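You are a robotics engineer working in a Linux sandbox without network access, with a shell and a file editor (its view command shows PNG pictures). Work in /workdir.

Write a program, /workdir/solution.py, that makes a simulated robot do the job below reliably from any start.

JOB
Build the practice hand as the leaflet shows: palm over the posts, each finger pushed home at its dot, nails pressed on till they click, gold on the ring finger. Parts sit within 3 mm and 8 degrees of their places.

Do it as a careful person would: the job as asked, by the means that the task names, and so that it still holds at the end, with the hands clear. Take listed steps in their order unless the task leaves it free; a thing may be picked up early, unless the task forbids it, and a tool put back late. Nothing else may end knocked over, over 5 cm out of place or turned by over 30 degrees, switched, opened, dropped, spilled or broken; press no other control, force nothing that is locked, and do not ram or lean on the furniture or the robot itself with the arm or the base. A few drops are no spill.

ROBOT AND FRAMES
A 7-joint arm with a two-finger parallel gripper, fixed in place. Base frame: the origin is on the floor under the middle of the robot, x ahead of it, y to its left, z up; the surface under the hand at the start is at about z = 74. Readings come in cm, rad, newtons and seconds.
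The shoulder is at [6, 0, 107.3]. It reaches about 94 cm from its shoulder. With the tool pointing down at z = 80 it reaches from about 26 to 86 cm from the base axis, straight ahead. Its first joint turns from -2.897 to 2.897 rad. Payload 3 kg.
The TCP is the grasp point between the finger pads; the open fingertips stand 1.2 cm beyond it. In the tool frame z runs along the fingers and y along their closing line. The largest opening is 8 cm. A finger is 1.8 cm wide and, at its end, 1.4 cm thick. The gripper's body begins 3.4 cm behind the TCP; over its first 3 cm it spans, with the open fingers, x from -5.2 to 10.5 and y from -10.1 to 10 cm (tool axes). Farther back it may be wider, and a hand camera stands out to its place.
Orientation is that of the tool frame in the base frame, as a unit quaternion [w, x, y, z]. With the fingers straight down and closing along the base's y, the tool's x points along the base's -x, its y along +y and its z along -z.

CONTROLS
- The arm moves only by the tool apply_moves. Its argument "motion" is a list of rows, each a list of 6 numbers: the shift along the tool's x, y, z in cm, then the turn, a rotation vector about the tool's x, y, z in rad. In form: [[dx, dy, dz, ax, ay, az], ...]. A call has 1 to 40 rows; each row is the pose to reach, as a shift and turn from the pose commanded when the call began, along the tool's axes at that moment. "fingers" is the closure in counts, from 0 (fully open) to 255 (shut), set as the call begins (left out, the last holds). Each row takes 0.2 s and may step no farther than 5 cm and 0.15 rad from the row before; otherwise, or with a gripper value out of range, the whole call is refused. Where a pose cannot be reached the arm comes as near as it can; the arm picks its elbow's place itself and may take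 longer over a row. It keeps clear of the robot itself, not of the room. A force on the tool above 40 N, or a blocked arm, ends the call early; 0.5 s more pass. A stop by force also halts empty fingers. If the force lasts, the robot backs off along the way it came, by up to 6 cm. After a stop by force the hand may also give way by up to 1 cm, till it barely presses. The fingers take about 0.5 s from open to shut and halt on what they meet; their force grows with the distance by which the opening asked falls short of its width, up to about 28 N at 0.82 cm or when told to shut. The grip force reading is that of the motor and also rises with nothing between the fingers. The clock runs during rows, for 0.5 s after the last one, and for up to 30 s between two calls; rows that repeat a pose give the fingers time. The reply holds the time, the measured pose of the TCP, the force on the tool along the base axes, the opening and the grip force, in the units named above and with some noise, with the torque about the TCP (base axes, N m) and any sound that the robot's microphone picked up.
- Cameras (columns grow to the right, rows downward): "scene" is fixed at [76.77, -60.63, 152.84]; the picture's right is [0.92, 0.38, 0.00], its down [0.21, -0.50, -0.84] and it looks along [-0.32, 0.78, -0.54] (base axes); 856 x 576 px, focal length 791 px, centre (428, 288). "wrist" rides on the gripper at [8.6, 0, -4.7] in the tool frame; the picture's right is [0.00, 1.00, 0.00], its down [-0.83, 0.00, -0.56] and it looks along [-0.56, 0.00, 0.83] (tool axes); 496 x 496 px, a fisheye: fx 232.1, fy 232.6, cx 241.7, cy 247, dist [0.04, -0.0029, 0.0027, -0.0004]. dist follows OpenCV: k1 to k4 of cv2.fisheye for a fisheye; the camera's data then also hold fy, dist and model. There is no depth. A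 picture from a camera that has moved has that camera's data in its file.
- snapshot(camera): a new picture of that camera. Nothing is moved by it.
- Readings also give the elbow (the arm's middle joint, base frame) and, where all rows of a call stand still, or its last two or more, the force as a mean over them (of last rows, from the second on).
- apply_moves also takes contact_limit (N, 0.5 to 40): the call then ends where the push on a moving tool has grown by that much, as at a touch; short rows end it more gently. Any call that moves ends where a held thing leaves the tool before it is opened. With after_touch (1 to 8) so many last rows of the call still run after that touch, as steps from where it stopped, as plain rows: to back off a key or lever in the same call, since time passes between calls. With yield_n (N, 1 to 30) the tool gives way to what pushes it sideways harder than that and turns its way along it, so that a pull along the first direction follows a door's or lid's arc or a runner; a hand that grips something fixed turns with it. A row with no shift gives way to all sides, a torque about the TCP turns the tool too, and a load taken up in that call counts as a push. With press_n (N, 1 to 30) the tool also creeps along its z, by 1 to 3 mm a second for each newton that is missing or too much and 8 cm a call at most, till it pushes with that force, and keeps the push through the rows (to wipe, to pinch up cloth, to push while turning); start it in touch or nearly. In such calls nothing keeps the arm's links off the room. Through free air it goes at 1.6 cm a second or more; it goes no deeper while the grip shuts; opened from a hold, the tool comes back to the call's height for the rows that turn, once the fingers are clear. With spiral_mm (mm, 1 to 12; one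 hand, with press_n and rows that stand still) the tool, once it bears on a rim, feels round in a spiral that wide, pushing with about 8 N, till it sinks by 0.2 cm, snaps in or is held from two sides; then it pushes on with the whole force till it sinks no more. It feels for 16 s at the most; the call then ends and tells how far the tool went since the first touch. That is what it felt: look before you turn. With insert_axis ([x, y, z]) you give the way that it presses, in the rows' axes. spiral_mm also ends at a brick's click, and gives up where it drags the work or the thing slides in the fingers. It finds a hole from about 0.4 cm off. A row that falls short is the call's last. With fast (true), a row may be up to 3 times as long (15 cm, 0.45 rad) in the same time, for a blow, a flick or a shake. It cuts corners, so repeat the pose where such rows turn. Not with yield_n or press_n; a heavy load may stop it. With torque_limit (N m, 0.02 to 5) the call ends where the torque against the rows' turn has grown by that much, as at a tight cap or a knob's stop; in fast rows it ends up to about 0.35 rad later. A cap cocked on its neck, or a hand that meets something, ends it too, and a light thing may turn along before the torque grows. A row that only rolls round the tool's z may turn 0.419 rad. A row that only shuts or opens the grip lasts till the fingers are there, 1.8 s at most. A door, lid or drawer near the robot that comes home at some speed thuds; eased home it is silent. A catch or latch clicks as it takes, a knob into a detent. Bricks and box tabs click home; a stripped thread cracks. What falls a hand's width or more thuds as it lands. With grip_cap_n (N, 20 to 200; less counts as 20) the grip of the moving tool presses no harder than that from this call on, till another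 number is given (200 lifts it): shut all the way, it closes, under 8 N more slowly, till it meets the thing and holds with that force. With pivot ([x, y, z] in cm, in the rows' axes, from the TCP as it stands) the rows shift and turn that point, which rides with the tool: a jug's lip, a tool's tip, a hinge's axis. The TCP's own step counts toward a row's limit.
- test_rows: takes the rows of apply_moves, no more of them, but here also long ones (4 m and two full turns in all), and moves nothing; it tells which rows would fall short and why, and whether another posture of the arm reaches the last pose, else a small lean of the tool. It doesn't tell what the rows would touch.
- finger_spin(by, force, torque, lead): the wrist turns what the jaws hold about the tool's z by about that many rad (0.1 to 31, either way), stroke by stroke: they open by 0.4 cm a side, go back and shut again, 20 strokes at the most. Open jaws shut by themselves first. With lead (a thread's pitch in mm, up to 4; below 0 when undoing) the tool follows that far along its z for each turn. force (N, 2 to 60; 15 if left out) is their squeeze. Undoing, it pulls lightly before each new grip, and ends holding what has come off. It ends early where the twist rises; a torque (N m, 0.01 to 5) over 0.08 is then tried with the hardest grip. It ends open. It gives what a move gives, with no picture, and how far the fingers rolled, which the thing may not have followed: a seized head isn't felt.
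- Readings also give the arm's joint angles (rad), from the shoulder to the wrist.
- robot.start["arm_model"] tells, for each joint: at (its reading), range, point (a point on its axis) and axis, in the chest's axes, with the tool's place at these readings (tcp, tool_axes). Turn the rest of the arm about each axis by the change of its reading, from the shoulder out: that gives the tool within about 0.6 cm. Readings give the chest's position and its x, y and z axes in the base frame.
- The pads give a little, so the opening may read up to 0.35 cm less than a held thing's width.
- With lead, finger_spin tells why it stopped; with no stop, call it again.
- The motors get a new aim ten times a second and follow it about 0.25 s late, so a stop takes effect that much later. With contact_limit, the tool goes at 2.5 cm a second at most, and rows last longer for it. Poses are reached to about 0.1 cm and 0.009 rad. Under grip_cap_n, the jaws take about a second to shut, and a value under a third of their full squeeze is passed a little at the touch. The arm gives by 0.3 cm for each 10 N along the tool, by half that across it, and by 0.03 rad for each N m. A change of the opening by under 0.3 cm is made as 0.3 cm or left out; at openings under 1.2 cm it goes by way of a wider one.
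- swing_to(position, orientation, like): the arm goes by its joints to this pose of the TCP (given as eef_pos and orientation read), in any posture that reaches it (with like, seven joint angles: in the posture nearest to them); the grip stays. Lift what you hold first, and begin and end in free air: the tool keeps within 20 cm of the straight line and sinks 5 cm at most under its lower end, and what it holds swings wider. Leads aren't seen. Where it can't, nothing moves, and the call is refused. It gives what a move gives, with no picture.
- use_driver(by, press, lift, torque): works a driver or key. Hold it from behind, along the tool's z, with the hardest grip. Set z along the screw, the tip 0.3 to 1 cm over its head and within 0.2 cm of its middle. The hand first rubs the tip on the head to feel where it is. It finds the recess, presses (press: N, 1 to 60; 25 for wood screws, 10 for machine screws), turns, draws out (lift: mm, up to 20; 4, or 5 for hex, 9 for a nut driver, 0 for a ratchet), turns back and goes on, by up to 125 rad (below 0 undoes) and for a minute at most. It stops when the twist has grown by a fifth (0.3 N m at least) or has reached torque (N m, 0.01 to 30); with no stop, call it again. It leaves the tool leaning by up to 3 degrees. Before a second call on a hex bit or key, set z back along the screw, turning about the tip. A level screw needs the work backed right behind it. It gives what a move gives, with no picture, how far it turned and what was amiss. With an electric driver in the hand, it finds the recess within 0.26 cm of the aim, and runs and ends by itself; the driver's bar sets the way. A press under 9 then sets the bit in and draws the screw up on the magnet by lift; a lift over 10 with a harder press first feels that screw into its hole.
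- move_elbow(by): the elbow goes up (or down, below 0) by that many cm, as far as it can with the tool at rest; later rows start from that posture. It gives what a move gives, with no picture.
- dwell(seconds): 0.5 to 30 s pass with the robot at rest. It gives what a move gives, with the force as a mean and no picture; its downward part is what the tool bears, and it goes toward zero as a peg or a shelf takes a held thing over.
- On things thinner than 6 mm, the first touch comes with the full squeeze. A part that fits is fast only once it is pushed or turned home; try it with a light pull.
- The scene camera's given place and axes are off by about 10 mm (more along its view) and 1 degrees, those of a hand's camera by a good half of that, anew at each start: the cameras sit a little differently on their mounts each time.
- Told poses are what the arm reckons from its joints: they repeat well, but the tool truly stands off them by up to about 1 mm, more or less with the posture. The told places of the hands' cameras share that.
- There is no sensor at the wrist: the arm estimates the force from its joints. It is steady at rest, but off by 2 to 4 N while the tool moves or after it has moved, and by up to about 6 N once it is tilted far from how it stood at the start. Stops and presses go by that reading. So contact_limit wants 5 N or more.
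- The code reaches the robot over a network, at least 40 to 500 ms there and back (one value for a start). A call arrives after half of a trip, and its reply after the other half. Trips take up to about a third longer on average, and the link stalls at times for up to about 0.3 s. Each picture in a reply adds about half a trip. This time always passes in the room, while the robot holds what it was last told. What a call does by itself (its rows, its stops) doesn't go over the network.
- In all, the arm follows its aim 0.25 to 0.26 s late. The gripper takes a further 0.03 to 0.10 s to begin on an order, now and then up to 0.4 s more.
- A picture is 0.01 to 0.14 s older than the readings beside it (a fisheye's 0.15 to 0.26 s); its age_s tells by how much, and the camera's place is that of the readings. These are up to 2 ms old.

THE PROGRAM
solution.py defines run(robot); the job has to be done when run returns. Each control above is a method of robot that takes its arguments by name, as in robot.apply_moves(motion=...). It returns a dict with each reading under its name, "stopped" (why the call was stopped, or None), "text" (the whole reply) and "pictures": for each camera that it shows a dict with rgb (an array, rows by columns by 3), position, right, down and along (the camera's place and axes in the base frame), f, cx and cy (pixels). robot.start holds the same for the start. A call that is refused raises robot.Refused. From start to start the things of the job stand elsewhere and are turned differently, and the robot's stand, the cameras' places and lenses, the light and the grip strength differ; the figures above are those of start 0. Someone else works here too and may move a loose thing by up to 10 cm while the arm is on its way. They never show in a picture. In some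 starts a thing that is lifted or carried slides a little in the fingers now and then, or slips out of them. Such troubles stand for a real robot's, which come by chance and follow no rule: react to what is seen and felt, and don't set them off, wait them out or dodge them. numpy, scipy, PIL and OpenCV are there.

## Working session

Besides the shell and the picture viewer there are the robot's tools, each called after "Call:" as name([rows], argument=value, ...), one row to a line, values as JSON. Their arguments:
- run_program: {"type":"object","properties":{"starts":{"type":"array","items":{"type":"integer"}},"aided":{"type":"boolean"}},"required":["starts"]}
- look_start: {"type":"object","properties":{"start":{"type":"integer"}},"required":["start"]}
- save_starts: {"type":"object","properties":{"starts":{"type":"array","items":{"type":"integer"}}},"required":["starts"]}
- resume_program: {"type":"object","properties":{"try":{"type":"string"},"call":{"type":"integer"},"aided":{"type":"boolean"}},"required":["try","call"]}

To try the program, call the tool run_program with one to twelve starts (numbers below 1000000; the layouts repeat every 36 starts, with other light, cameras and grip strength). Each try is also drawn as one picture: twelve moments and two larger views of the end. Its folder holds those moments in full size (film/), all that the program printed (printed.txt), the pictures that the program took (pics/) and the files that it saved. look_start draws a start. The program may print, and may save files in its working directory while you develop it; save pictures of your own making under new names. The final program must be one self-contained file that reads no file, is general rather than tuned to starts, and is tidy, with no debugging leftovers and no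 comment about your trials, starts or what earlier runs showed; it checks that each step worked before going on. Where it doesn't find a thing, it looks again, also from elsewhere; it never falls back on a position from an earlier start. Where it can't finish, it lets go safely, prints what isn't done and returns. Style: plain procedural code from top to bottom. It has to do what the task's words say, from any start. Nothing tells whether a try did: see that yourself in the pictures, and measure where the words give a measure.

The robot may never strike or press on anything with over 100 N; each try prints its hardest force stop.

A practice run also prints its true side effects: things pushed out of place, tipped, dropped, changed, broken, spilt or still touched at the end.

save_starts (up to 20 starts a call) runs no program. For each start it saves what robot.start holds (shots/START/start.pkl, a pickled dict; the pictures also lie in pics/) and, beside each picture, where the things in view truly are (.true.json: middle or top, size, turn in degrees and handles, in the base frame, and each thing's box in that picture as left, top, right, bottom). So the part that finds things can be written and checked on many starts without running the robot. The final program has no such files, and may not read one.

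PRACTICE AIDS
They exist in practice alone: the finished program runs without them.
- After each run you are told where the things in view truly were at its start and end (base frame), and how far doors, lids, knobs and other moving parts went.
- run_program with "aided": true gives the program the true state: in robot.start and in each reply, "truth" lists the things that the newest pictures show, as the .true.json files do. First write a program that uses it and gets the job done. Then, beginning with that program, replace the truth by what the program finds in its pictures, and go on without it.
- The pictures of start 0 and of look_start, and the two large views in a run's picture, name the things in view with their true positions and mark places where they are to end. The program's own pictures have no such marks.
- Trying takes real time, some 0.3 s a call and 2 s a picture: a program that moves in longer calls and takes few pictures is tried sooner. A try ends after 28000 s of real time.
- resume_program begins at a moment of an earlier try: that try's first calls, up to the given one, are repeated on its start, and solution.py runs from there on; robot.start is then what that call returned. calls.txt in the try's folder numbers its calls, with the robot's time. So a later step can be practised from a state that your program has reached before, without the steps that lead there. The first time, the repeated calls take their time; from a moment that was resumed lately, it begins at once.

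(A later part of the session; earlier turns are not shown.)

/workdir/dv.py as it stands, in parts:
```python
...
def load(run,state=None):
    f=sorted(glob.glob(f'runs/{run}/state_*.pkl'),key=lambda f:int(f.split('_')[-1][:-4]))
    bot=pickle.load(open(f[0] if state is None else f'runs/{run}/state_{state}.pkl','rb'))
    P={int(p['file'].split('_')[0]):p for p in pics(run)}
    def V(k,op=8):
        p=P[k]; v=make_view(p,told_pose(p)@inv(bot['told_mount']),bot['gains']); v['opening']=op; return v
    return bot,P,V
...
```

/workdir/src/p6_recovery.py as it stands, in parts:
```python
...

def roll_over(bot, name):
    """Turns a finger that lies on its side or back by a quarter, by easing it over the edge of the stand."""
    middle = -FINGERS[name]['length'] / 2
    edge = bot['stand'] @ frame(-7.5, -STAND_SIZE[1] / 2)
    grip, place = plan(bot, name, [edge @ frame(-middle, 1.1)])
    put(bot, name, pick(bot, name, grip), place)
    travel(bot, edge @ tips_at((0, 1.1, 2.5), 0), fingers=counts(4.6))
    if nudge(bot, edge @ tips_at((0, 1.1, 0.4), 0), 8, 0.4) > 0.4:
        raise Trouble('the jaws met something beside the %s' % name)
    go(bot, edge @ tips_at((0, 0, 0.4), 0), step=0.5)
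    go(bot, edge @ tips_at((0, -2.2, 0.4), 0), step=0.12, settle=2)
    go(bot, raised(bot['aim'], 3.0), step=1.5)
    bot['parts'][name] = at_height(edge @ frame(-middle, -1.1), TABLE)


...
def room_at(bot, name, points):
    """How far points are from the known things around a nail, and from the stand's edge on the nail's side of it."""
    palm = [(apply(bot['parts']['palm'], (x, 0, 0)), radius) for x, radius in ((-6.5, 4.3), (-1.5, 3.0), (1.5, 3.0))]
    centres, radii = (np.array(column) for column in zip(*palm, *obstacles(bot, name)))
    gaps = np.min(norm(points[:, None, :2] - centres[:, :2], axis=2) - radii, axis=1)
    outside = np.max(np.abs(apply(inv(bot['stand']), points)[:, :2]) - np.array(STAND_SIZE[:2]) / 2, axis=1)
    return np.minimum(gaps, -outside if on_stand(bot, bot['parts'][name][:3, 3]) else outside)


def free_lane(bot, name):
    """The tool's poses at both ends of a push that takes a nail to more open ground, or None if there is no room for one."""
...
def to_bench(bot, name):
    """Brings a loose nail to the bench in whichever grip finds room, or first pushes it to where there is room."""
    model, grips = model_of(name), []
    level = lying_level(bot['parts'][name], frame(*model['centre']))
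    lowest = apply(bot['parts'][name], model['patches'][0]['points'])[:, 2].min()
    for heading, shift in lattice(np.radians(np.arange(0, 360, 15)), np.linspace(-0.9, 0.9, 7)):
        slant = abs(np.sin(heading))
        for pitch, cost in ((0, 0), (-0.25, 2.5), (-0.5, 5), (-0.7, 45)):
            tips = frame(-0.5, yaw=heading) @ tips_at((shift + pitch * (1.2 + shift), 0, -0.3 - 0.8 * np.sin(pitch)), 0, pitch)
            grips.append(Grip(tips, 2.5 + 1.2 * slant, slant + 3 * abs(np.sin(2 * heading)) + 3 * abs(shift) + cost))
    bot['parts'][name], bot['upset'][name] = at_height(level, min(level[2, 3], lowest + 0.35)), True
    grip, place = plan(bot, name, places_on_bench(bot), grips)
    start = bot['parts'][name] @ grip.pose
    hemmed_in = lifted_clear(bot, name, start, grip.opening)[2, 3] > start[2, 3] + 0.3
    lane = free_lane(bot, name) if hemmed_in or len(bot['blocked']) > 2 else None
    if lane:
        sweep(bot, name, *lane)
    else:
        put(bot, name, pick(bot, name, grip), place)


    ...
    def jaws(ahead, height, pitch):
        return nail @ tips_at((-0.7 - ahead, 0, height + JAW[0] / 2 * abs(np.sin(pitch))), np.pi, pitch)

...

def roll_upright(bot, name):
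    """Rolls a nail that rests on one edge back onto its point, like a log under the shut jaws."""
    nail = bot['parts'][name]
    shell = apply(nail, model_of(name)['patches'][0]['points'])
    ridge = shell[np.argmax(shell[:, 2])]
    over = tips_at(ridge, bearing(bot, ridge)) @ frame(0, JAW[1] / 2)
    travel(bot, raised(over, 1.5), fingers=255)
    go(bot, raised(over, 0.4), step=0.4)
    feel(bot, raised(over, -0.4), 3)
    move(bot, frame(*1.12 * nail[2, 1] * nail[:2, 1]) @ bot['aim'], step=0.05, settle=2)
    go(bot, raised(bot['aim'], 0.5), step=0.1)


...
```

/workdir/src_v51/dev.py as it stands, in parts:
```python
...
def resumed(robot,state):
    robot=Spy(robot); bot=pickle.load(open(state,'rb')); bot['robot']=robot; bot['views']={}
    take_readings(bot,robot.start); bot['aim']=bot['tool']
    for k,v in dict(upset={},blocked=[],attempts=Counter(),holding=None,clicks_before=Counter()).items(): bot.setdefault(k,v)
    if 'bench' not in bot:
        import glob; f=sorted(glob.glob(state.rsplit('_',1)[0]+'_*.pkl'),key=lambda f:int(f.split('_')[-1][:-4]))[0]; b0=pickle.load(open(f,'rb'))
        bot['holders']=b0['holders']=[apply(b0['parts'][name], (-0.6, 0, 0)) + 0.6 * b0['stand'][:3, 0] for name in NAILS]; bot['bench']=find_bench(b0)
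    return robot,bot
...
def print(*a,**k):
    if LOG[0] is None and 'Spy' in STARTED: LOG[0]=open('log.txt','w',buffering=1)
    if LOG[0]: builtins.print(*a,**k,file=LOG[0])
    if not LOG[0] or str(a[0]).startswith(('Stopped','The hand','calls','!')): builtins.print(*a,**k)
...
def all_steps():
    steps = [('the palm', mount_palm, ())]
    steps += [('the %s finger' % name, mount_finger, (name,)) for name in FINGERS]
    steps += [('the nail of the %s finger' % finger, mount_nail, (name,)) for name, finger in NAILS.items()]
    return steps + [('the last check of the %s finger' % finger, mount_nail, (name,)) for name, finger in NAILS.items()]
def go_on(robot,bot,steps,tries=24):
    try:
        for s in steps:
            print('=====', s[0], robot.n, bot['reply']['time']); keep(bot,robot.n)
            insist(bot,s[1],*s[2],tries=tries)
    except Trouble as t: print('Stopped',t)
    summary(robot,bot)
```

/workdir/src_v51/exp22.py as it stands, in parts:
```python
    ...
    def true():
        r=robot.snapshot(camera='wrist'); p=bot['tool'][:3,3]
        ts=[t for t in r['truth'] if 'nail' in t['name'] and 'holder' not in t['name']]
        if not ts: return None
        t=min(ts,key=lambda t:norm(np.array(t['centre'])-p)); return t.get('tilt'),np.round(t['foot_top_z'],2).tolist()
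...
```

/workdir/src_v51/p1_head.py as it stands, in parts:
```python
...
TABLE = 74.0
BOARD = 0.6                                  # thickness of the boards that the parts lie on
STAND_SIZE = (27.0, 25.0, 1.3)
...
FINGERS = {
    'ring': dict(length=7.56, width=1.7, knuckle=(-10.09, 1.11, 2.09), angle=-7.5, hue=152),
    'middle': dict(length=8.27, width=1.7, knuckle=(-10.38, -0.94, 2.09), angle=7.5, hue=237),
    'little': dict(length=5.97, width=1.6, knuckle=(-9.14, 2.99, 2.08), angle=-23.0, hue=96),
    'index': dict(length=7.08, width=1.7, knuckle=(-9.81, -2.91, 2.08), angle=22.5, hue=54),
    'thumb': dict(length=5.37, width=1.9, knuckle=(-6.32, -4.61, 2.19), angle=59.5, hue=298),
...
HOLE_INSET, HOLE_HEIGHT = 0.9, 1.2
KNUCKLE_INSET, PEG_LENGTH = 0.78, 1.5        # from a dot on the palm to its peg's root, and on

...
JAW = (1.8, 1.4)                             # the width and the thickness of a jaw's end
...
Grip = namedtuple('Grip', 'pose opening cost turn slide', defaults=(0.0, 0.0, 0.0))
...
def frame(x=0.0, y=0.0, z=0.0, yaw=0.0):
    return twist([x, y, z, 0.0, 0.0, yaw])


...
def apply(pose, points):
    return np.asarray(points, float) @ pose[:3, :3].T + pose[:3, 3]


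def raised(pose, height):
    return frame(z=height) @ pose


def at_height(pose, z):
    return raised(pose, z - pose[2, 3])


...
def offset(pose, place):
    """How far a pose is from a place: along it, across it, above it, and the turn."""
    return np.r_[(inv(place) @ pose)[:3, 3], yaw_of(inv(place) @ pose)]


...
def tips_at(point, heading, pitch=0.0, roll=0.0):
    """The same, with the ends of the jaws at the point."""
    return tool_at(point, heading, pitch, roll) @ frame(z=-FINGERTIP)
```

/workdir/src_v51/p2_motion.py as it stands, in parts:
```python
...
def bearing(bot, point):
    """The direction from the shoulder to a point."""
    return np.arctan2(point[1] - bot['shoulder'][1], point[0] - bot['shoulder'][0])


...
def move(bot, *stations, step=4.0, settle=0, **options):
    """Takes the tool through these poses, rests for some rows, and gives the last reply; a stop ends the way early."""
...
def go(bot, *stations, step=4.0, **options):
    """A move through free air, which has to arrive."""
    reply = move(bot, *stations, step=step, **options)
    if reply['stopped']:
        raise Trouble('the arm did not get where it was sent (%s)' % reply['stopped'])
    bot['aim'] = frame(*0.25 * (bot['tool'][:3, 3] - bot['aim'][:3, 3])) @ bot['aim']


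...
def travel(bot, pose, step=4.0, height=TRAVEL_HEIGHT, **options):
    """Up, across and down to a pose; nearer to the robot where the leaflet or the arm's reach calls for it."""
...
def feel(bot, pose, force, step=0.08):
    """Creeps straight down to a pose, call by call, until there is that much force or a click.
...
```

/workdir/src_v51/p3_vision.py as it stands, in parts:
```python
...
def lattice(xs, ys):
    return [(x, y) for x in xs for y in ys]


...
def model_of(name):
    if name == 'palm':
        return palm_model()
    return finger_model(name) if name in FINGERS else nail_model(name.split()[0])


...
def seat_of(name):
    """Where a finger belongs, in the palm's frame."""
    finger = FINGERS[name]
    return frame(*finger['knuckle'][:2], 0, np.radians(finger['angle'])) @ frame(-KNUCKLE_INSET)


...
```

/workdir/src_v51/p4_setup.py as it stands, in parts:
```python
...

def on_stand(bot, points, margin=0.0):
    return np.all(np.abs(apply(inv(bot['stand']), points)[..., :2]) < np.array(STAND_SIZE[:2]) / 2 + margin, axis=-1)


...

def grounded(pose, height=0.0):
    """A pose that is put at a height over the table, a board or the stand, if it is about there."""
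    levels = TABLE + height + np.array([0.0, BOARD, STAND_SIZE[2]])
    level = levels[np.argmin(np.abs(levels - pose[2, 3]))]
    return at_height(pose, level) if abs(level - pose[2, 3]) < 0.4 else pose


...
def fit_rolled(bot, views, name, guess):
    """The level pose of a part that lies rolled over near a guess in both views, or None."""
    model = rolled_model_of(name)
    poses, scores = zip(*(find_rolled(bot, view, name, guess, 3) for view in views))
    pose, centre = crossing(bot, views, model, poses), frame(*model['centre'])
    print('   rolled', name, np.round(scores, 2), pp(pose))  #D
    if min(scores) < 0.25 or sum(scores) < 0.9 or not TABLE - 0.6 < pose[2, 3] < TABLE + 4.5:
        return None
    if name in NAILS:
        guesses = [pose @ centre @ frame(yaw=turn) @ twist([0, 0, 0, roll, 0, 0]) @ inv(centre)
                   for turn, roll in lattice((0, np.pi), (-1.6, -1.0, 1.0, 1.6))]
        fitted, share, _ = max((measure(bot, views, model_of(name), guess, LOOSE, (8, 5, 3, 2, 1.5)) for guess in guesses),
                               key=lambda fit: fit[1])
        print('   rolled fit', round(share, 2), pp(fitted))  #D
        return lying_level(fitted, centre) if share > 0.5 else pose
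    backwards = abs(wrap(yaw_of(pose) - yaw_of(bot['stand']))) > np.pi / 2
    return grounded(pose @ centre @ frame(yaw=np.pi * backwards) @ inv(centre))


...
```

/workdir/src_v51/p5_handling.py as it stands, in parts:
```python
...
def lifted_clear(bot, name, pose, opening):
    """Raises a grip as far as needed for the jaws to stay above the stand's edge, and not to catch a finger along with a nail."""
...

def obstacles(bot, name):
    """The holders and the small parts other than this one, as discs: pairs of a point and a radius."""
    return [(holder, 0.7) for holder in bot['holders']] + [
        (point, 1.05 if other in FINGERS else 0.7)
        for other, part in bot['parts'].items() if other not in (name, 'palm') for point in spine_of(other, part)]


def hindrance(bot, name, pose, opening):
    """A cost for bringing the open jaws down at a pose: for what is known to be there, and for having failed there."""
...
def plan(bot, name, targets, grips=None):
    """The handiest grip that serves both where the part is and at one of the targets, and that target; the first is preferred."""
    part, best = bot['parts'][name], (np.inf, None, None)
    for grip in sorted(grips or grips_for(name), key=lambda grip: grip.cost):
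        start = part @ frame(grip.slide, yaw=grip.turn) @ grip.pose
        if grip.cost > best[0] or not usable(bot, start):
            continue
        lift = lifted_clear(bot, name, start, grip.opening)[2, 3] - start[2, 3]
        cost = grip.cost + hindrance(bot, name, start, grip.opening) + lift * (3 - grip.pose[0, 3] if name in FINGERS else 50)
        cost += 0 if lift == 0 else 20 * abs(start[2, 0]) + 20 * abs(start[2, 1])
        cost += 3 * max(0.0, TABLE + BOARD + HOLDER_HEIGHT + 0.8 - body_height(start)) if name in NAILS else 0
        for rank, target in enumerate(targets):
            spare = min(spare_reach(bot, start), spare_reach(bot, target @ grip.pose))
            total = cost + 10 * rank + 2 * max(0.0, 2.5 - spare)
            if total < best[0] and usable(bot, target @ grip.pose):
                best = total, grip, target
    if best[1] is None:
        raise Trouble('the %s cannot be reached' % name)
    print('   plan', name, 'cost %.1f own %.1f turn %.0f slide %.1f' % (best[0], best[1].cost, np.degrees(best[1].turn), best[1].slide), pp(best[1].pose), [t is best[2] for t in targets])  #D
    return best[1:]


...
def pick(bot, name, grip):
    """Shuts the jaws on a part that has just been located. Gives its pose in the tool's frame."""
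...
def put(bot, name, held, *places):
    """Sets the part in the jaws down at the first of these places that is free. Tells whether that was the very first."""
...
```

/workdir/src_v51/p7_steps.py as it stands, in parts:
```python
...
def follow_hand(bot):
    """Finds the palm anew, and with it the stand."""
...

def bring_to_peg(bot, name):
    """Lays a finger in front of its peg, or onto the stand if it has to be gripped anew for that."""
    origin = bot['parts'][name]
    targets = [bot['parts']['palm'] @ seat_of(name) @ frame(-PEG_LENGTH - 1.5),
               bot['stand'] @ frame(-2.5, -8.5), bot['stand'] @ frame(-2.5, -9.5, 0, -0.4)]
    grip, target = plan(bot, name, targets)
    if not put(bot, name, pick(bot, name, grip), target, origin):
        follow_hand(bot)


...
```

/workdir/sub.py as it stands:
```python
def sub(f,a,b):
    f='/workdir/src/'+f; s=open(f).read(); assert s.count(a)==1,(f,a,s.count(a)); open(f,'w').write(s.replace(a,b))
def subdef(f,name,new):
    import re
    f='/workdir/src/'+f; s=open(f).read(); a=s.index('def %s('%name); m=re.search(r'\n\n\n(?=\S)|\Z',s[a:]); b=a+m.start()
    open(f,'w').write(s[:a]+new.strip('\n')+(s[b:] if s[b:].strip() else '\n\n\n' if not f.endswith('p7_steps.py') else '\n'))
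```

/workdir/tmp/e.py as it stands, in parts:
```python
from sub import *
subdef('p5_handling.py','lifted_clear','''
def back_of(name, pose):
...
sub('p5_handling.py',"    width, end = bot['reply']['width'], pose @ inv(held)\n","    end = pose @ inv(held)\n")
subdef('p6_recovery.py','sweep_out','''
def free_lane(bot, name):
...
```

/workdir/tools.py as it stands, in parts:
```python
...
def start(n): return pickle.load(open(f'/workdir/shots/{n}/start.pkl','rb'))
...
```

View /workdir/tmp/a.png

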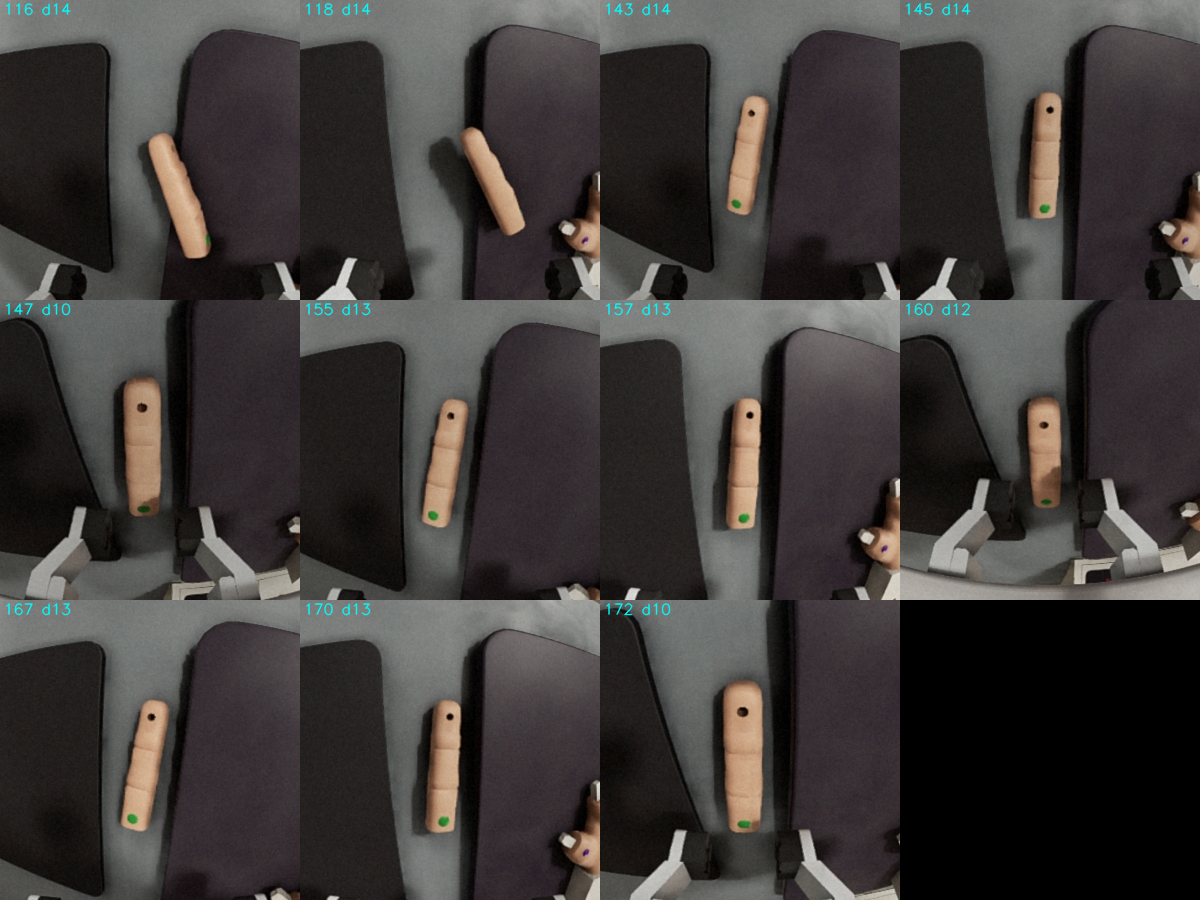

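View /workdir/tmp/b.png

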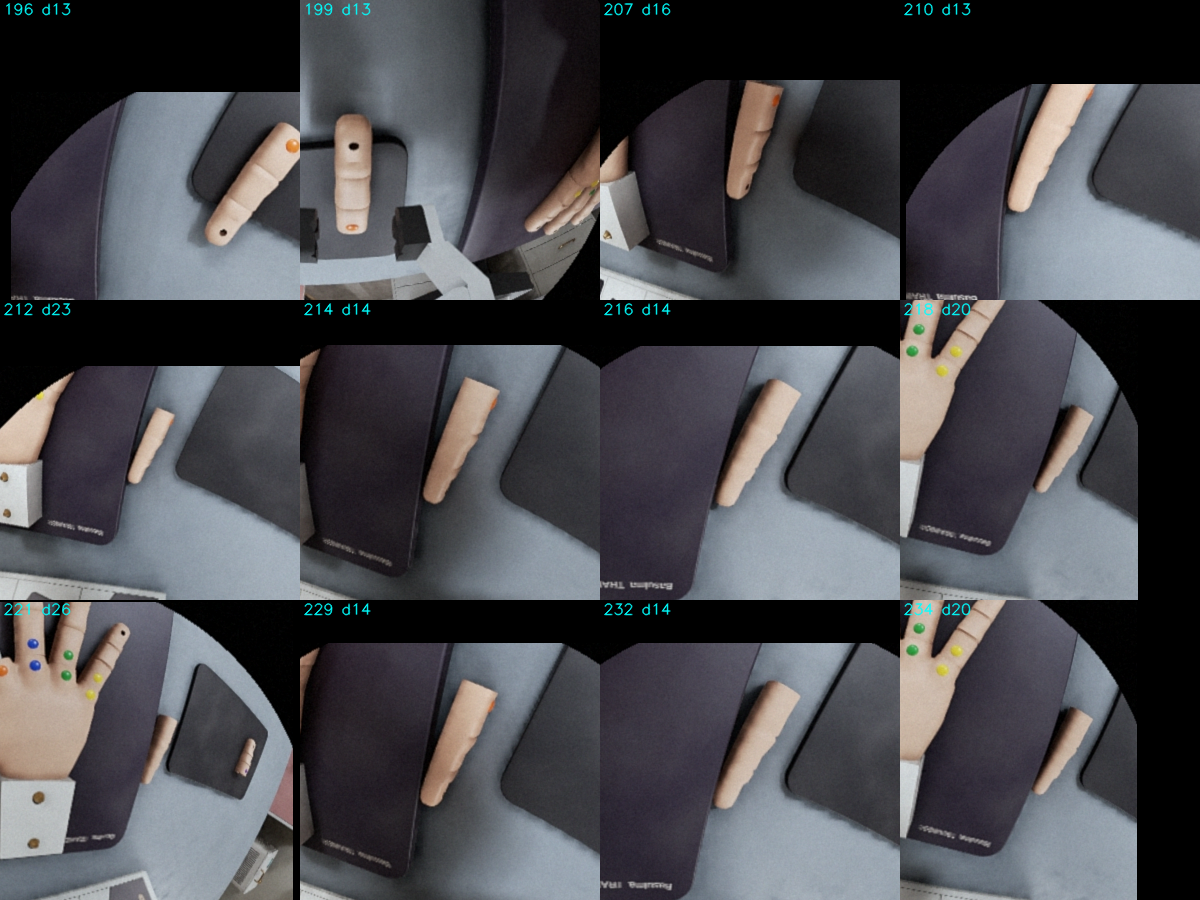

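```bash
cd /workdir && cat src/p3_vision.py
```

```text
# ---------------------------------------------------------------- cameras

def told_pose(picture):
    left, _, right = np.linalg.svd(np.c_[picture['right'], picture['down'], picture['along']])
    pose = frame(*picture['position'])
    pose[:3, :3] = left @ right
    return pose


def make_view(picture, tool, gains):
    """A picture, smoothed and white-balanced, with its lens and the pose of the tool."""
    image = cv2.GaussianBlur(np.asarray(picture['rgb'], np.float32), (0, 0), 0.6) * np.float32(gains)
    lens = {key: picture[key] for key in ('f', 'fy', 'cx', 'cy', 'dist')}
    return dict(image=image, lens=lens, tool=tool)


def look(bot):
    picture = bot['robot'].snapshot(camera='wrist')['pictures']['wrist']
    view = make_view(picture, told_pose(picture) @ inv(bot['told_mount']), bot['gains'])
    view['opening'] = bot['reply']['width']
    return view


def camera_of(bot, view):
    return view['tool'] @ bot['mount']


def project(lens, points):
    """Pixels of points that are given in the camera's frame."""
    x, y, z = points[..., 0], points[..., 1], points[..., 2]
    radius = np.hypot(x, y) + 1e-9
    angle = np.arctan2(radius, z)
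    scale = angle * np.polyval(np.r_[lens['dist'][::-1], 1.0], np.minimum(angle, 1.5) ** 2) / radius
    return np.stack([lens['cx'] + lens['f'] * scale * x, lens['cy'] + lens['fy'] * scale * y], -1)


def in_sight(bot, view, points):
    """Which points (in the camera's frame) are in the picture and not behind the gripper."""
    pixels = project(view['lens'], points)
    rows, columns = view['image'].shape[:2]
    seen = (pixels[..., 0] > 3) & (pixels[..., 0] < columns - 4) & (pixels[..., 1] > 3) & (pixels[..., 1] < rows - 4)
    seen &= points[..., 2] > np.cos(1.04) * norm(points, axis=-1)
    eye = bot['mount'][:3, 3]
    ray = points @ bot['mount'][:3, :3].T
    forward = np.maximum(-ray[..., 0], 1e-6)
    beyond = forward > eye[0] - 1.0
    height = eye[2] + ray[..., 2] * (eye[0] - 1.0) / forward
    side = np.abs(eye[1] + ray[..., 1] * np.minimum((eye[0] + 1.0) / forward, 1.0))
    jaw = beyond & (height < FINGERTIP + 0.3) & (side > view['opening'] / 2 - 0.15)
    body = beyond & (ray[..., 2] < 0.3 * forward)
    return seen & ~jaw & ~body


def sample(image, pixels, method=cv2.INTER_LINEAR):
    return cv2.remap(image, pixels.astype(np.float32), None, method)


def top_view(bot, view, plane, half, cell, allowed=None):
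    """The picture laid on a square of a frame's xy plane, and which of its cells are seen and allowed."""
    steps = cell * np.arange(-round(half / cell), round(half / cell) + 1)
    x, y = np.meshgrid(steps, steps)
    cells = apply(plane, np.stack([x, y, 0 * x], -1))
    points = apply(inv(camera_of(bot, view)), cells)
    seen = in_sight(bot, view, points)
    if allowed:
        seen[seen] = allowed(cells[seen])
    return sample(view['image'], project(view['lens'], points)), seen


# ---------------------------------------------------------------- colours

def chroma(colours):
    """Log red/green and log green/blue, which shade leaves alone."""
    logs = np.log(np.maximum(colours, 0) + 12)
    return logs[..., 0] - logs[..., 1], logs[..., 1] - logs[..., 2]


def ramp(values, low, high):
    return np.clip((values - low) / (high - low), 0, 1)


def contrast(colours, kind):
    """A measure that is higher inside a patch of this kind than around it."""
    if kind in FINGERS:
        hue = np.radians(FINGERS[kind]['hue'])
        red, yellow = chroma(colours)
        return float(np.cos(hue)) * red + float(np.sin(hue)) * yellow
    if kind == 'brass':
        red, yellow = chroma(colours)
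        return 0.3 * red + yellow
    weights = {'hole': (-0.4, -0.4, -0.2), 'white': (0.2, 0.3, 0.5), 'red': (1.0, -1.2, 0.0),
               'gold': (0.3, 0.9, -1.5), 'skin': (1.0, 0.2, -1.0)}[kind]
    return colours @ np.float32(weights) / 100


def spot(values, radius):
    """The mean over a disc less the mean over a ring around it; the radius is in cells."""
    size = int(np.ceil(1.7 * radius))
    distance = np.hypot(*np.mgrid[-size:size + 1, -size:size + 1]) / radius
    disc, ring = distance < 0.9, (distance > 1.1) & (distance <= 1.7)
    return cv2.filter2D(values, -1, np.float32(disc / disc.sum() - ring / ring.sum()))


def closed(values, radius):
    """Fills the dips that a disc of this radius, in cells, does not fit into."""
    return cv2.morphologyEx(values, cv2.MORPH_CLOSE, cv2.getStructuringElement(cv2.MORPH_ELLIPSE, (2 * round(radius) + 1,) * 2))


def likeness(colours, kind, cell):
    """How much each cell of a top view looks like this kind of thing, from 0 to 1."""
    red, yellow = chroma(colours)
    light = colours.mean(-1)
    if kind in FINGERS:
        red, yellow = spot(red, 0.32 / cell), spot(yellow, 0.32 / cell)
        off = wrap(np.arctan2(yellow, red) - np.radians(FINGERS[kind]['hue']))
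        return ramp(np.hypot(red, yellow), 0.06, 0.3) * ramp(np.abs(off), 0.55, 0.3)
    if kind == 'hole':
        filled = closed(colours, 0.4 / cell)
        depth = np.log((filled.mean(-1) + 12) / (light + 12))
        return cv2.dilate(ramp(depth, 0.2, 0.5) * likeness(filled, 'skin', cell), np.ones((3, 3)))
    if kind == 'skin':
        warmth = np.minimum(red, yellow) / (1 - 0.45 * ramp(light, 120, 200))
        skin = ramp(warmth, 0.05, 0.12) * ramp(np.maximum(red, yellow), 0.7, 0.55) * ramp(light, 30, 55)
        glare = closed(skin, 0.7 / cell) * ramp(light, 160, 200)
        return np.maximum(skin, glare)
    if kind == 'white':
        return ramp(light, 60, 130) * ramp(red, 0.2, 0.12)
    if kind == 'stand':
        return ramp(red - yellow, 0.06, 0.2) * ramp(light, 130, 90) * ramp(red, 0.55, 0.4)
    if kind == 'brass':
        return ramp(yellow, 0.05, 0.45) * ramp(red, 0.0, 0.15)
    if kind == 'red':
        return ramp(red, 0.55, 0.9) * ramp(yellow, 0.35, 0.15)
    return ramp(yellow - red, 0.15, 0.35) * ramp(yellow, 0.25, 0.5) * ramp(red, 0.5, 0.35) * ramp(red, -0.02, 0.06) * ramp(light, 35, 55)


# ---------------------------------------------------------------- finding things roughly

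def spread(kind, weight, points):
    """Probes for one kind of colour; a negative weight asks for its absence."""
    return [(kind, x, y, weight / len(points)) for x, y in points]


def lattice(xs, ys):
    return [(x, y) for x in xs for y in ys]


def find(bot, view, model, guess, within, turn=np.pi, cell=0.1, allowed=None):
    """Looks for a level thing within a distance and an angle of a guess. Gives its pose and a score up to 1.

    The model's groups of probes must all agree. Only cells that suit its very first probe are tried.
    """
    first, x0, y0, _ = model['probes'][0][0]
    anchor = frame(x0, y0, model['centre'][2])
    plane = levelled(guess) @ anchor
    extent = max(np.hypot(x - x0, y - y0) for group in model['probes'] for _, x, y, _ in group)
    margin, size = int(extent / cell) + 2, int(round(within / cell))
    colours, seen = top_view(bot, view, plane, (size + margin) * cell, cell, allowed)
    maps = {kind: cv2.GaussianBlur(np.float32(likeness(colours, kind, cell) * seen), (0, 0), 1.0)
            for kind in {probe[0] for group in model['probes'] for probe in group}}
    rows, columns = np.nonzero(maps[first][margin:-margin, margin:-margin] > 0.15)
    rows, columns = rows[:, None], columns[:, None]
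    yaws = np.linspace(-turn, turn, 2 * int(turn * extent / (2.5 * cell)) + 3)
    cos, sin = np.cos(yaws), np.sin(yaws)
    scores = np.ones((len(rows), len(yaws)), np.float32)
    for group in model['probes']:
        total = sum(np.float32(weight) * maps[kind][rows + margin + np.rint(((x - x0) * sin + (y - y0) * cos) / cell).astype(int),
                                                    columns + margin + np.rint(((x - x0) * cos - (y - y0) * sin) / cell).astype(int)]
                    for kind, x, y, weight in group)
        scores *= np.maximum(total, 0) / sum(max(probe[3], 0) for probe in group)
    xs, ys, yaws = np.broadcast_arrays((columns - size) * cell, (rows - size) * cell, yaws)
    good = scores > 0.1
    if not good.any():
        return guess, 0.0
    xs, ys, yaws, scores = xs[good], ys[good], yaws[good], scores[good]
    best = np.argmax(scores)
    turns = wrap(yaws - yaws[best])
    weights = ramp(scores / scores[best], 0.9, 1) * (np.hypot(xs - xs[best], ys - ys[best]) < 6 * cell) * (np.abs(turns) < 0.4)
    x, y, more = (np.average(values, weights=weights) for values in (xs, ys, turns))
    return plane @ frame(x, y, 0, yaws[best] + more) @ inv(anchor), float(scores[best])


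# ---------------------------------------------------------------- measuring things by their outlines

def outline(points, spacing):
    """Evenly spaced points on the outline of a convex cloud, seen from the origin, and steps along it."""
    ahead = points.mean(0) / norm(points.mean(0))
    across = np.cross([0.0, 1.0, 0.0], ahead)
    flat = np.c_[points @ across, points @ np.cross(ahead, across)] / (norm(across) * points @ ahead)[:, None]
    first = cv2.convexHull(np.float32(100 * flat), returnPoints=False)[:, 0]
    second = np.roll(first, -1)
    lengths = np.r_[0, np.cumsum(norm(flat[second] - flat[first], axis=1))]
    count = max(12, int(lengths[-1] / spacing))
    places = (np.arange(count) + 0.5) * lengths[-1] / count
    side = np.searchsorted(lengths, places) - 1
    steps = points[second[side]] - points[first[side]]
    return points[first[side]] + steps * ((places - lengths[side]) / np.diff(lengths)[side])[:, None], steps


def trace(bot, view, pose, patch, reach):
    """Searches the picture across the outline of a patch for its edge, up to reach pixels either way."""
    to_camera = inv(camera_of(bot, view)) @ pose
    cloud = apply(to_camera, patch['points'])
    if cloud[:, 2].min() < 1.0:
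        return None
    points, steps = outline(cloud, 1.6 / view['lens']['f'])
    pixels = project(view['lens'], points)
    tangents = project(view['lens'], points + 0.01 * steps) - pixels
    normals = np.c_[tangents[:, 1], -tangents[:, 0]] / (norm(tangents, axis=1, keepdims=True) + 1e-12)
    normals *= np.sign(np.sum(normals * (pixels - pixels.mean(0))))
    own = apply(inv(to_camera), points)
    usable = in_sight(bot, view, points)
    if patch.get('whole') and usable.mean() < 0.9:
        return None
    if 'keep' in patch:
        usable &= patch['keep'](own, inv(to_camera)[:3, 3])
    if usable.sum() < 6:
        return None
    own, pixels, normals = own[usable], pixels[usable], normals[usable]
    offsets = np.arange(-reach - 1.5, reach + 1.6, 0.25)
    colours = sample(view['image'], pixels[:, None] + normals[:, None] * offsets[:, None], cv2.INTER_CUBIC)
    fall = -4 * gaussian_filter1d(contrast(colours, patch['kind']), 2.5, axis=1, order=1, mode='nearest')
    peak = np.argmax(fall[:, 5:-5], axis=1) + 5
    before, top, after = (fall[np.arange(len(peak)), peak + shift] for shift in (-1, 0, 1))
    offset = offsets[peak] + 0.25 * np.clip(0.5 * (before - after) / np.minimum(before - 2 * top + after, -1e-9), -1, 1)
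    sharp = (top >= before) & (top >= after) & (top > max(0.3 * np.percentile(top, 75), 0.015))
    return dict(view=view, patch=patch, points=own[sharp], normals=normals[sharp], sought=len(own),
                edges=(pixels + normals * offset[:, None])[sharp])


def misfit(edge, to_camera):
    """How far the model's outline lies outside the traced edge, in pixels."""
    gaps = np.sum((project(edge['view']['lens'], apply(to_camera, edge['points'])) - edge['edges']) * edge['normals'], 1)
    return gaps - gaps.mean() if edge['patch'].get('whole') and len(gaps) else gaps


def solve(residuals, play, softness):
    """Robust Gauss-Newton from zero; play holds each parameter's likely size, 0 for a fixed one."""
    play = np.asarray(play, float)
    free = np.flatnonzero(play)
    values = np.zeros(len(play))
    for _ in range(5):
        errors = residuals(values)
        slopes = np.stack([(residuals(values + 1e-4 * np.eye(len(play))[k]) - errors) / 1e-4 for k in free], 1)
        weighted = slopes.T / (1 + (errors / softness) ** 2)
        stiffness = 1 / play[free] ** 2
        values[free] -= np.linalg.solve(weighted @ slopes + np.diag(stiffness), weighted @ errors + stiffness * values[free])
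    return values


def measure(bot, views, model, pose, play, reaches=(4, 2.5, 1.5)):
    """Fits a model's outlines to the views. Gives the pose, the share of outline found, and the edges."""
    centre = frame(*model['centre'])
    for reach in reaches:
        edges = [trace(bot, view, pose, patch, reach) for view in views for patch in model['patches']]
        edges = [edge for edge in edges if edge]
        if sum(len(edge['points']) for edge in edges) < 12:
            return pose, 0.0, []
        cameras = [inv(camera_of(bot, edge['view'])) for edge in edges]

        def residuals(values):
            moved = pose @ centre @ twist(values) @ inv(centre)
            return np.concatenate([misfit(edge, camera @ moved) for edge, camera in zip(edges, cameras)])

        pose = pose @ centre @ twist(solve(residuals, play, max(0.5, reach / 3))) @ inv(centre)
    found = sum(np.sum(np.abs(misfit(edge, camera @ pose)) < 1.0) for edge, camera in zip(edges, cameras))
    return pose, found / sum(edge['sought'] for edge in edges), edges


LYING = (1, 1, 0, 0, 0, 0.2)                 # the play of a thing on a known surface
LEVEL = (1, 1, 0.5, 0, 0, 0.2)               # ... of a level thing at any height
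LOOSE = (1, 1, 0.5, 0.2, 0.2, 0.2)
SLIDING = (1, 0, 0.5, 0, 0.2, 0)             # ... of a thing between the pads


# ---------------------------------------------------------------- what the things look like

def circle(x, y, z, radius):
    angles = np.linspace(0, 2 * np.pi, 24, endpoint=False)
    return np.c_[x + radius * np.cos(angles), y + radius * np.sin(angles), z + 0 * angles]


def dot_patch(name, x, y, z):
    dome = [circle(x, y, z + 0.1 * np.sin(angle), 0.32 * np.cos(angle)) for angle in (0, 0.5, 0.9, 1.3)]
    return dict(kind=name, points=np.concatenate(dome), whole=True)


def cuff_edges(points, eye):
    """The edges of the cuff's top that stand against the background, short of its corners."""
    half = np.array(CUFF[:2]) / 2
    near_edge = np.abs(points[:, :2]) > half - 0.25
    side_hidden = np.sign(points[:, :2]) * eye[:2] < half
    return np.any(near_edge & side_hidden & (np.abs(points[:, :2]) > half - 1e-3), axis=1) & ~np.all(near_edge, axis=1)


def palm_model():
    dots = [dot_patch(name, *finger['knuckle']) for name, finger in FINGERS.items()]
    top = np.array([(x * CUFF[0] / 2, y * CUFF[1] / 2, CUFF[2]) for x, y in lattice((-1, 1), (-1, 1))])
    probes = [spread('skin', 1, [(-6.6, 0), (-5.6, -3.6)] + lattice((-8.2, -5), (-2, 0, 2)))
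              + spread('white', 1, lattice((-2, 0, 2), (-1.6, 1.6)))
              + spread('skin', -1, lattice((-2, 0, 2), (-1.6, 1.6)) + [(-12.3, 0), (-8.8, -5.4), (-6, 5), (-3, -5.5)]),
              [('skin', -6.6, 0, 1.0)] + [(name, *finger['knuckle'][:2], 1.0) for name, finger in FINGERS.items()]]
    return dict(centre=(-5, 0, 2.1), probes=probes, patches=dots + [dict(kind='white', points=top, keep=cuff_edges)])


def held_palm_model():
    """The palm as it hangs in the jaws, where the holes in its cuff show dark."""
    holes = [dict(kind='hole', points=circle(x, 0, CUFF[2], 0.44), whole=True) for x in (-POST_PITCH / 2, POST_PITCH / 2)]
    return dict(centre=(-1.2, 0, 1.8), patches=palm_model()['patches'] + holes)


def finger_model(name):
    length = FINGERS[name]['length']
    along = np.linspace(-1.7, 1.7 - length, 4)
    probes = [[(name, -DOT_INSET, 0, 1.0)], [('hole', HOLE_INSET - length, 0, 1.0), ('skin', -length / 2, 0, 0.4)],
              spread('skin', 1, lattice(along, (-0.25, 0.25)) + [(0.4 - length, 0)])
              + spread('skin', -0.5, lattice(along, (-1.7, 1.7)) + [(-length - 1.2, 0)])]
    hole = dict(kind='hole', points=circle(HOLE_INSET - length, 0, HOLE_HEIGHT, 0.19), whole=True)
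    return dict(centre=(-length / 2, 0, 1.4), probes=probes, patches=[dot_patch(name, -DOT_INSET, 0, DOT_HEIGHT), hole])


def rolled_finger_model(name):
    """A finger on its side or its back, of which only the shape shows."""
    length = FINGERS[name]['length']
    along = np.linspace(-0.7, 0.7 - length, 6)
    probes = (spread('skin', 1, [(-length / 2, 0)] + lattice(along, (-0.35, 0.35)))
              + spread('skin', -0.7, lattice(along, (-1.4, 1.4))) + spread('skin', -0.3, [(0.7, 0), (-0.7 - length, 0)]))
    return dict(centre=(-length / 2, 0, 0.8), probes=[probes])


def nail_model(colour):
    arch = np.linspace(0, np.pi, 11)
    shell = [np.c_[x + 0 * arch, half * np.cos(arch), 0.02 + (top - 0.02) * np.sin(arch)] for x, half, top in NAIL_SECTIONS]
    rim = [[(x, 0.9 * half, -0.06), (x, -0.9 * half, -0.06)] for x, half, _ in NAIL_SECTIONS]
    inside = [(x, side * (half - 0.15)) for x, half, _ in NAIL_SECTIONS[2:9] for side in (-1, 1)] + [(0.55, 0), (-1.75, 0)]
    outside = [(x, side * (half + 0.25)) for x, half, _ in NAIL_SECTIONS[1:10] for side in (-1, 1)] + [(1.05, 0), (-2.25, 0)]
    return dict(centre=(-0.6, 0, 0.2), probes=[spread(colour, 1, [(-0.6, 0)] + inside) + spread(colour, -1, outside)],
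                patches=[dict(kind=colour, points=np.concatenate(shell + rim))])


def rolled_nail_model(colour):
    """A nail on its edge, of which only a sliver shows."""
    around = lattice((-1.3, -0.6, 0.1), (-0.9, 0.9)) + [(-2.2, 0), (1.0, 0)]
    probes = [spread(colour, 1, lattice(xs, [0])) for xs in ((-0.6, -0.85, -0.35), (-1.2, -1.45), (0.0, 0.25))]
    return dict(centre=(-0.6, 0, 0.2), probes=[probes[0] + spread(colour, -1, around)] + probes[1:])


def posts_model():
    """The two posts, in the frame that the palm will have on them."""
    places = (-POST_PITCH / 2, POST_PITCH / 2)
    patches = [dict(kind='brass', points=np.concatenate([circle(x, 0, 0.15, 0.36), circle(x, 0, POST_HEIGHT - 0.45, 0.36),
                                                         circle(x, 0, POST_HEIGHT - 0.1, 0.25)])) for x in places]
    probes = [spread('brass', 1, [(x + shift, 0) for shift in (0, -0.5, 0.5)]) + spread('brass', -0.5, [(x, -1.0), (x, 1.0)])
              for x in places]
    return dict(centre=(0, 0, POST_HEIGHT / 2), probes=probes, patches=patches)


def stand_model():
    x, y = STAND_SIZE[0] / 2, STAND_SIZE[1] / 2
    spots = np.linspace(-0.8, 0.8, 5)

    def rim(out):
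        return lattice((-x - out, x + out), y * spots) + lattice(x * spots, (-y - out, y + out))

    probes = [spread('stand', 0.5, [(-6.0, -9.0)] + rim(-5)) + spread('stand', 1, rim(-0.8)) + spread('stand', -1, rim(1.2))]
    return dict(centre=(0, 0, 0), probes=probes)


def model_of(name):
    if name == 'palm':
        return palm_model()
    return finger_model(name) if name in FINGERS else nail_model(name.split()[0])


def rolled_model_of(name):
    return rolled_finger_model(name) if name in FINGERS else rolled_nail_model(name.split()[0])


def seat_of(name):
    """Where a finger belongs, in the palm's frame."""
    finger = FINGERS[name]
    return frame(*finger['knuckle'][:2], 0, np.radians(finger['angle'])) @ frame(-KNUCKLE_INSET)


def bed_of(name):
    """Where a nail belongs, in its finger's frame."""
    return frame(HOLE_INSET - FINGERS[name]['length'], 0, HOLE_HEIGHT)
```

```bash
cd /workdir && cat sub.py; python3 - <<'E'
import json,glob,numpy as np
f=sorted(glob.glob('shots/0/pics/*.true.json')); print(f)
d=json.load(open(f[0])); d=d if isinstance(d,list) else d.get('things',d)
for t in d: print({k:t[k] for k in t if k in('name','centre','size','yaw')})
E
sed -n 226,246p runs/051_start124/calls.txt | cut -c1-120
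```

```text
def sub(f,a,b):
    f='/workdir/src/'+f; s=open(f).read(); assert s.count(a)==1,(f,a,s.count(a)); open(f,'w').write(s.replace(a,b))
def subdef(f,name,new):
    import re
    f='/workdir/src/'+f; s=open(f).read(); a=s.index('def %s('%name); m=re.search(r'\n\n\n(?=\S)|\Z',s[a:]); b=a+m.start()
    open(f,'w').write(s[:a]+new.strip('\n')+(s[b:] if s[b:].strip() else '\n\n\n' if not f.endswith('p7_steps.py') else '\n'))
['shots/0/pics/000_scene.true.json', 'shots/0/pics/000_wrist.true.json']
{'name': 'practice stand', 'centre': [35.7, 43.9, 76.2], 'size': [25.0, 27.0, 4.5], 'yaw': -52.0}
{'name': 'practice palm', 'centre': [51.4, 21.8, 75.9], 'size': [10.7, 15.6, 2.7], 'yaw': 162.0}
{'name': 'practice ring finger', 'centre': [11.5, 71.2, 75.4], 'size': [1.7, 7.6, 1.6], 'yaw': -40.0}
{'name': 'practice thumb', 'centre': [14.8, 68.1, 75.4], 'size': [1.9, 5.4, 1.6], 'yaw': -47.0}
{'name': 'practice middle finger', 'centre': [17.9, 65.3, 75.4], 'size': [1.7, 8.3, 1.6], 'yaw': -43.0}
{'name': 'practice little finger', 'centre': [20.9, 62.5, 75.4], 'size': [1.6, 6.0, 1.6], 'yaw': -38.0}
{'name': 'practice index finger', 'centre': [24.3, 59.4, 75.4], 'size': [1.7, 7.0, 1.6], 'yaw': -45.0}
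{'name': 'practice nail', 'centre': [56.8, 10.0, 76.0], 'size': [1.4, 2.7, 0.9], 'yaw': -32.0}
{'name': 'practice nail', 'centre': [58.7, 13.1, 76.0], 'size': [1.4, 2.7, 0.9], 'yaw': -32.0}
{'name': 'practice nail', 'centre': [60.6, 16.1, 76.0], 'size': [1.4, 2.7, 0.9], 'yaw': -32.0}
{'name': 'practice nail', 'centre': [62.5, 19.2, 76.0], 'size': [1.4, 2.7, 0.9], 'yaw': -32.0}
{'name': 'practice nail', 'centre': [64.5, 22.2, 76.0], 'size': [1.4, 2.7, 0.9], 'yaw': -32.0}
{'name': 'palm board', 'centre': [54.8, 20.4, 75.0], 'size': [21.0, 20.0, 2.0], 'yaw': -32.0}
{'name': 'finger board', 'centre': [17.9, 65.3, 74.3], 'size': [23.0, 13.0, 0.6], 'yaw': -43.0}
226 437.4 s apply_moves
227 439.0 s apply_moves
228 440.6 s apply_moves
229 442.6 s apply_moves
230 444.0 s apply_moves
231 449.0 s apply_moves
232 450.4 s apply_moves
233 453.2 s apply_moves
234 453.3 s snapshot
235 456.5 s apply_moves
236 456.6 s snapshot
237 461.0 s apply_moves
238 461.1 s snapshot
239 464.3 s apply_moves
240 464.4 s snapshot
241 469.2 s apply_moves
242 470.2 s apply_moves
243 471.7 s apply_moves
244 472.5 s apply_moves
245 474.3 s apply_moves
246 477.5 s apply_moves
```

```bash
cd /workdir && cat > tmp/e1.py <<'E'
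from sub import *
sub('p4_setup.py','''def on_stand(bot, points, margin=0.0):
    return np.all(np.abs(apply(inv(bot['stand']), points)[..., :2]) < np.array(STAND_SIZE[:2]) / 2 + margin, axis=-1)
''','''def beyond_stand(bot, points):
    """How far points lie outside the stand's edge."""
    return np.max(np.abs(apply(inv(bot['stand']), points)[..., :2]) - np.array(STAND_SIZE[:2]) / 2, axis=-1)


def on_stand(bot, points, margin=0.0):
    return beyond_stand(bot, points) < margin
''')
sub('p4_setup.py','''    return grounded(pose @ centre @ frame(yaw=np.pi * backwards) @ inv(centre))
''','''    ground = TABLE + (STAND_SIZE[2] if on_stand(bot, (pose @ centre)[:3, 3]) else BOARD / 2)
    return at_height(pose @ centre @ frame(yaw=np.pi * backwards) @ inv(centre), max(ground, pose[2, 3] - 0.5))
''')
sub('p4_setup.py','def grounded(pose, height=0.0):','def grounded(pose, height):')
sub('p5_handling.py','''def obstacles(bot, name):''','''def lift_for(bot, name, grip):
    """By how much a grip has to be raised, where the jaws come down or where they shut."""
    poses = [bot['parts'][name] @ frame(slide, yaw=grip.turn) @ grip.pose for slide in {0.0, grip.slide}]
    return max(lifted_clear(bot, name, pose, grip.opening)[2, 3] - pose[2, 3] for pose in poses)


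def obstacles(bot, name):''')
sub('p5_handling.py','''        lift = lifted_clear(bot, name, start, grip.opening)[2, 3] - start[2, 3]
        cost = grip.cost + hindrance(bot, name, start, grip.opening) + lift * (3 - grip.pose[0, 3] if name in FINGERS else 50)
        cost += 0 if lift == 0 else 20 * abs(start[2, 0]) + 20 * abs(start[2, 1])
''','''        lift = lift_for(bot, name, grip)
        cost = grip.cost + hindrance(bot, name, start, grip.opening)
        cost += 0 if lift == 0 else 50 * lift + 20 * abs(start[2, 0]) + 20 * abs(start[2, 1])
''')
subdef('p6_recovery.py','roll_over','''
def log_roll(bot, over, way):
    """Bears lightly on a part with the shut jaws, about at a pose, and draws them aside so that it rolls like a log."""
    travel(bot, raised(over, 1.5), fingers=255)
    go(bot, raised(over, 0.4), step=0.4)
    feel(bot, raised(over, -1.0), 3)
    move(bot, frame(*way) @ bot['aim'], step=0.05, settle=2)
    print('   log roll', bot['reply']['force'], bot['reply']['stopped'])  #D
    go(bot, raised(bot['aim'], 0.5), step=0.1)


def roll_finger(bot, name, side):
    """Rolls a finger by a quarter turn to its left (1) or to its right (-1)."""
    middle, way = -FINGERS[name]['length'] / 2, side * QUARTER_GIRTH
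    grips = [Grip(tips_at((middle, -way / 2, 1.7 + JAW[0] / 2 * abs(np.sin(pitch))), heading, pitch), 0.0, abs(pitch))
             for heading, pitch in lattice((0, np.pi), (0, 0.25, -0.25, -0.5))]
    finger = bot['parts'][name]
    grip, bot['parts'][name] = plan(bot, name, [finger @ frame(0, way)], grips)
    log_roll(bot, finger @ grip.pose, 2 * way * finger[:2, 1])


def move_finger(bot, name, targets):
    """Lays a finger at one of the targets, or first rolls it away from the stand's edge to make room for the jaws."""
    origin = bot['parts'][name]
    grip, target = plan(bot, name, targets)
    if lift_for(bot, name, grip) > 0.3:
        right, left = beyond_stand(bot, apply(origin, [(-FINGERS[name]['length'] / 2, side, 0) for side in (-1, 1)]))
        roll_finger(bot, name, 1 if left > right else -1)
    elif not put(bot, name, pick(bot, name, grip), target, origin):
        follow_hand(bot)


def set_finger_right(bot, name):
    """Brings a finger that lies on its side or back to a free corner of the stand, and there rolls it on."""
    corner = bot['stand'] @ frame(FINGERS[name]['length'] / 2 - 8.0, -10.3)
    along, across, _, turn = offset(bot['parts'][name], corner)
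    if abs(along) < 2.0 and -1.0 < across < 2.0 and abs(turn) < 0.6:
        roll_finger(bot, name, 1)
    else:
        move_finger(bot, name, [corner])
''')
subdef('p6_recovery.py','roll_upright','''
def roll_upright(bot, name):
    """Rolls a nail that rests on one edge back onto its point."""
    nail = bot['parts'][name]
    shell = apply(nail, model_of(name)['patches'][0]['points'])
    ridge = shell[np.argmax(shell[:, 2])]
    log_roll(bot, tips_at(ridge, bearing(bot, ridge)) @ frame(0, JAW[1] / 2), 1.12 * nail[2, 1] * nail[:2, 1])
''')
sub('p6_recovery.py','''    outside = np.max(np.abs(apply(inv(bot['stand']), points)[:, :2]) - np.array(STAND_SIZE[:2]) / 2, axis=1)
    return np.minimum(gaps, -outside if on_stand(bot, bot['parts'][name][:3, 3]) else outside)''',
'''    return np.minimum(gaps, beyond_stand(bot, points) * (-1 if on_stand(bot, bot['parts'][name][:3, 3]) else 1))''')
sub('p6_recovery.py','''    start = bot['parts'][name] @ grip.pose
    hemmed_in = lifted_clear(bot, name, start, grip.opening)[2, 3] > start[2, 3] + 0.3
    lane = free_lane(bot, name) if hemmed_in or len(bot['blocked']) > 2 else None''',
'''    lane = free_lane(bot, name) if lift_for(bot, name, grip) > 0.3 or len(bot['blocked']) > 2 else None''')
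subdef('p7_steps.py','bring_to_peg','''
def bring_to_peg(bot, name):
    """Lays a finger in front of its peg, or onto the stand if it has to be gripped anew for that."""
    move_finger(bot, name, [bot['parts']['palm'] @ seat_of(name) @ frame(-PEG_LENGTH - 1.5),
                            bot['stand'] @ frame(-2.5, -8.5), bot['stand'] @ frame(-2.5, -9.5, 0, -0.4)])
''')
sub('p7_steps.py',"        roll_over(bot, name)","        set_finger_right(bot, name)")
sub('p1_head.py','''KNUCKLE_INSET, PEG_LENGTH''','''QUARTER_GIRTH = 1.25                         # how far a finger travels as it rolls by a quarter turn
KNUCKLE_INSET, PEG_LENGTH''')
E
PYTHONPATH=. python3 tmp/e1.py
cat > src/exp25.py <<'E'
def run(robot):
    robot,bot=resumed(robot,'/workdir/runs/051_start124/state_160.pkl')
    bot['parts']['index']=frame(59.28,39.65,74,np.radians(38))
    go_on(robot,bot,all_steps()[4:5],14)
E
./build.sh src/exp25.py 2>&1 | tail -3; cat build.sh
```

```text
#!/bin/bash
cd /workdir
if [ "$1" = final ]; then cat src/p[0-9]*.py | grep -v '#D$' > solution.py; else cat src/p[0-9]*.py src/dev.py "$@" > solution.py; fi
python3 -c "import solution"
```

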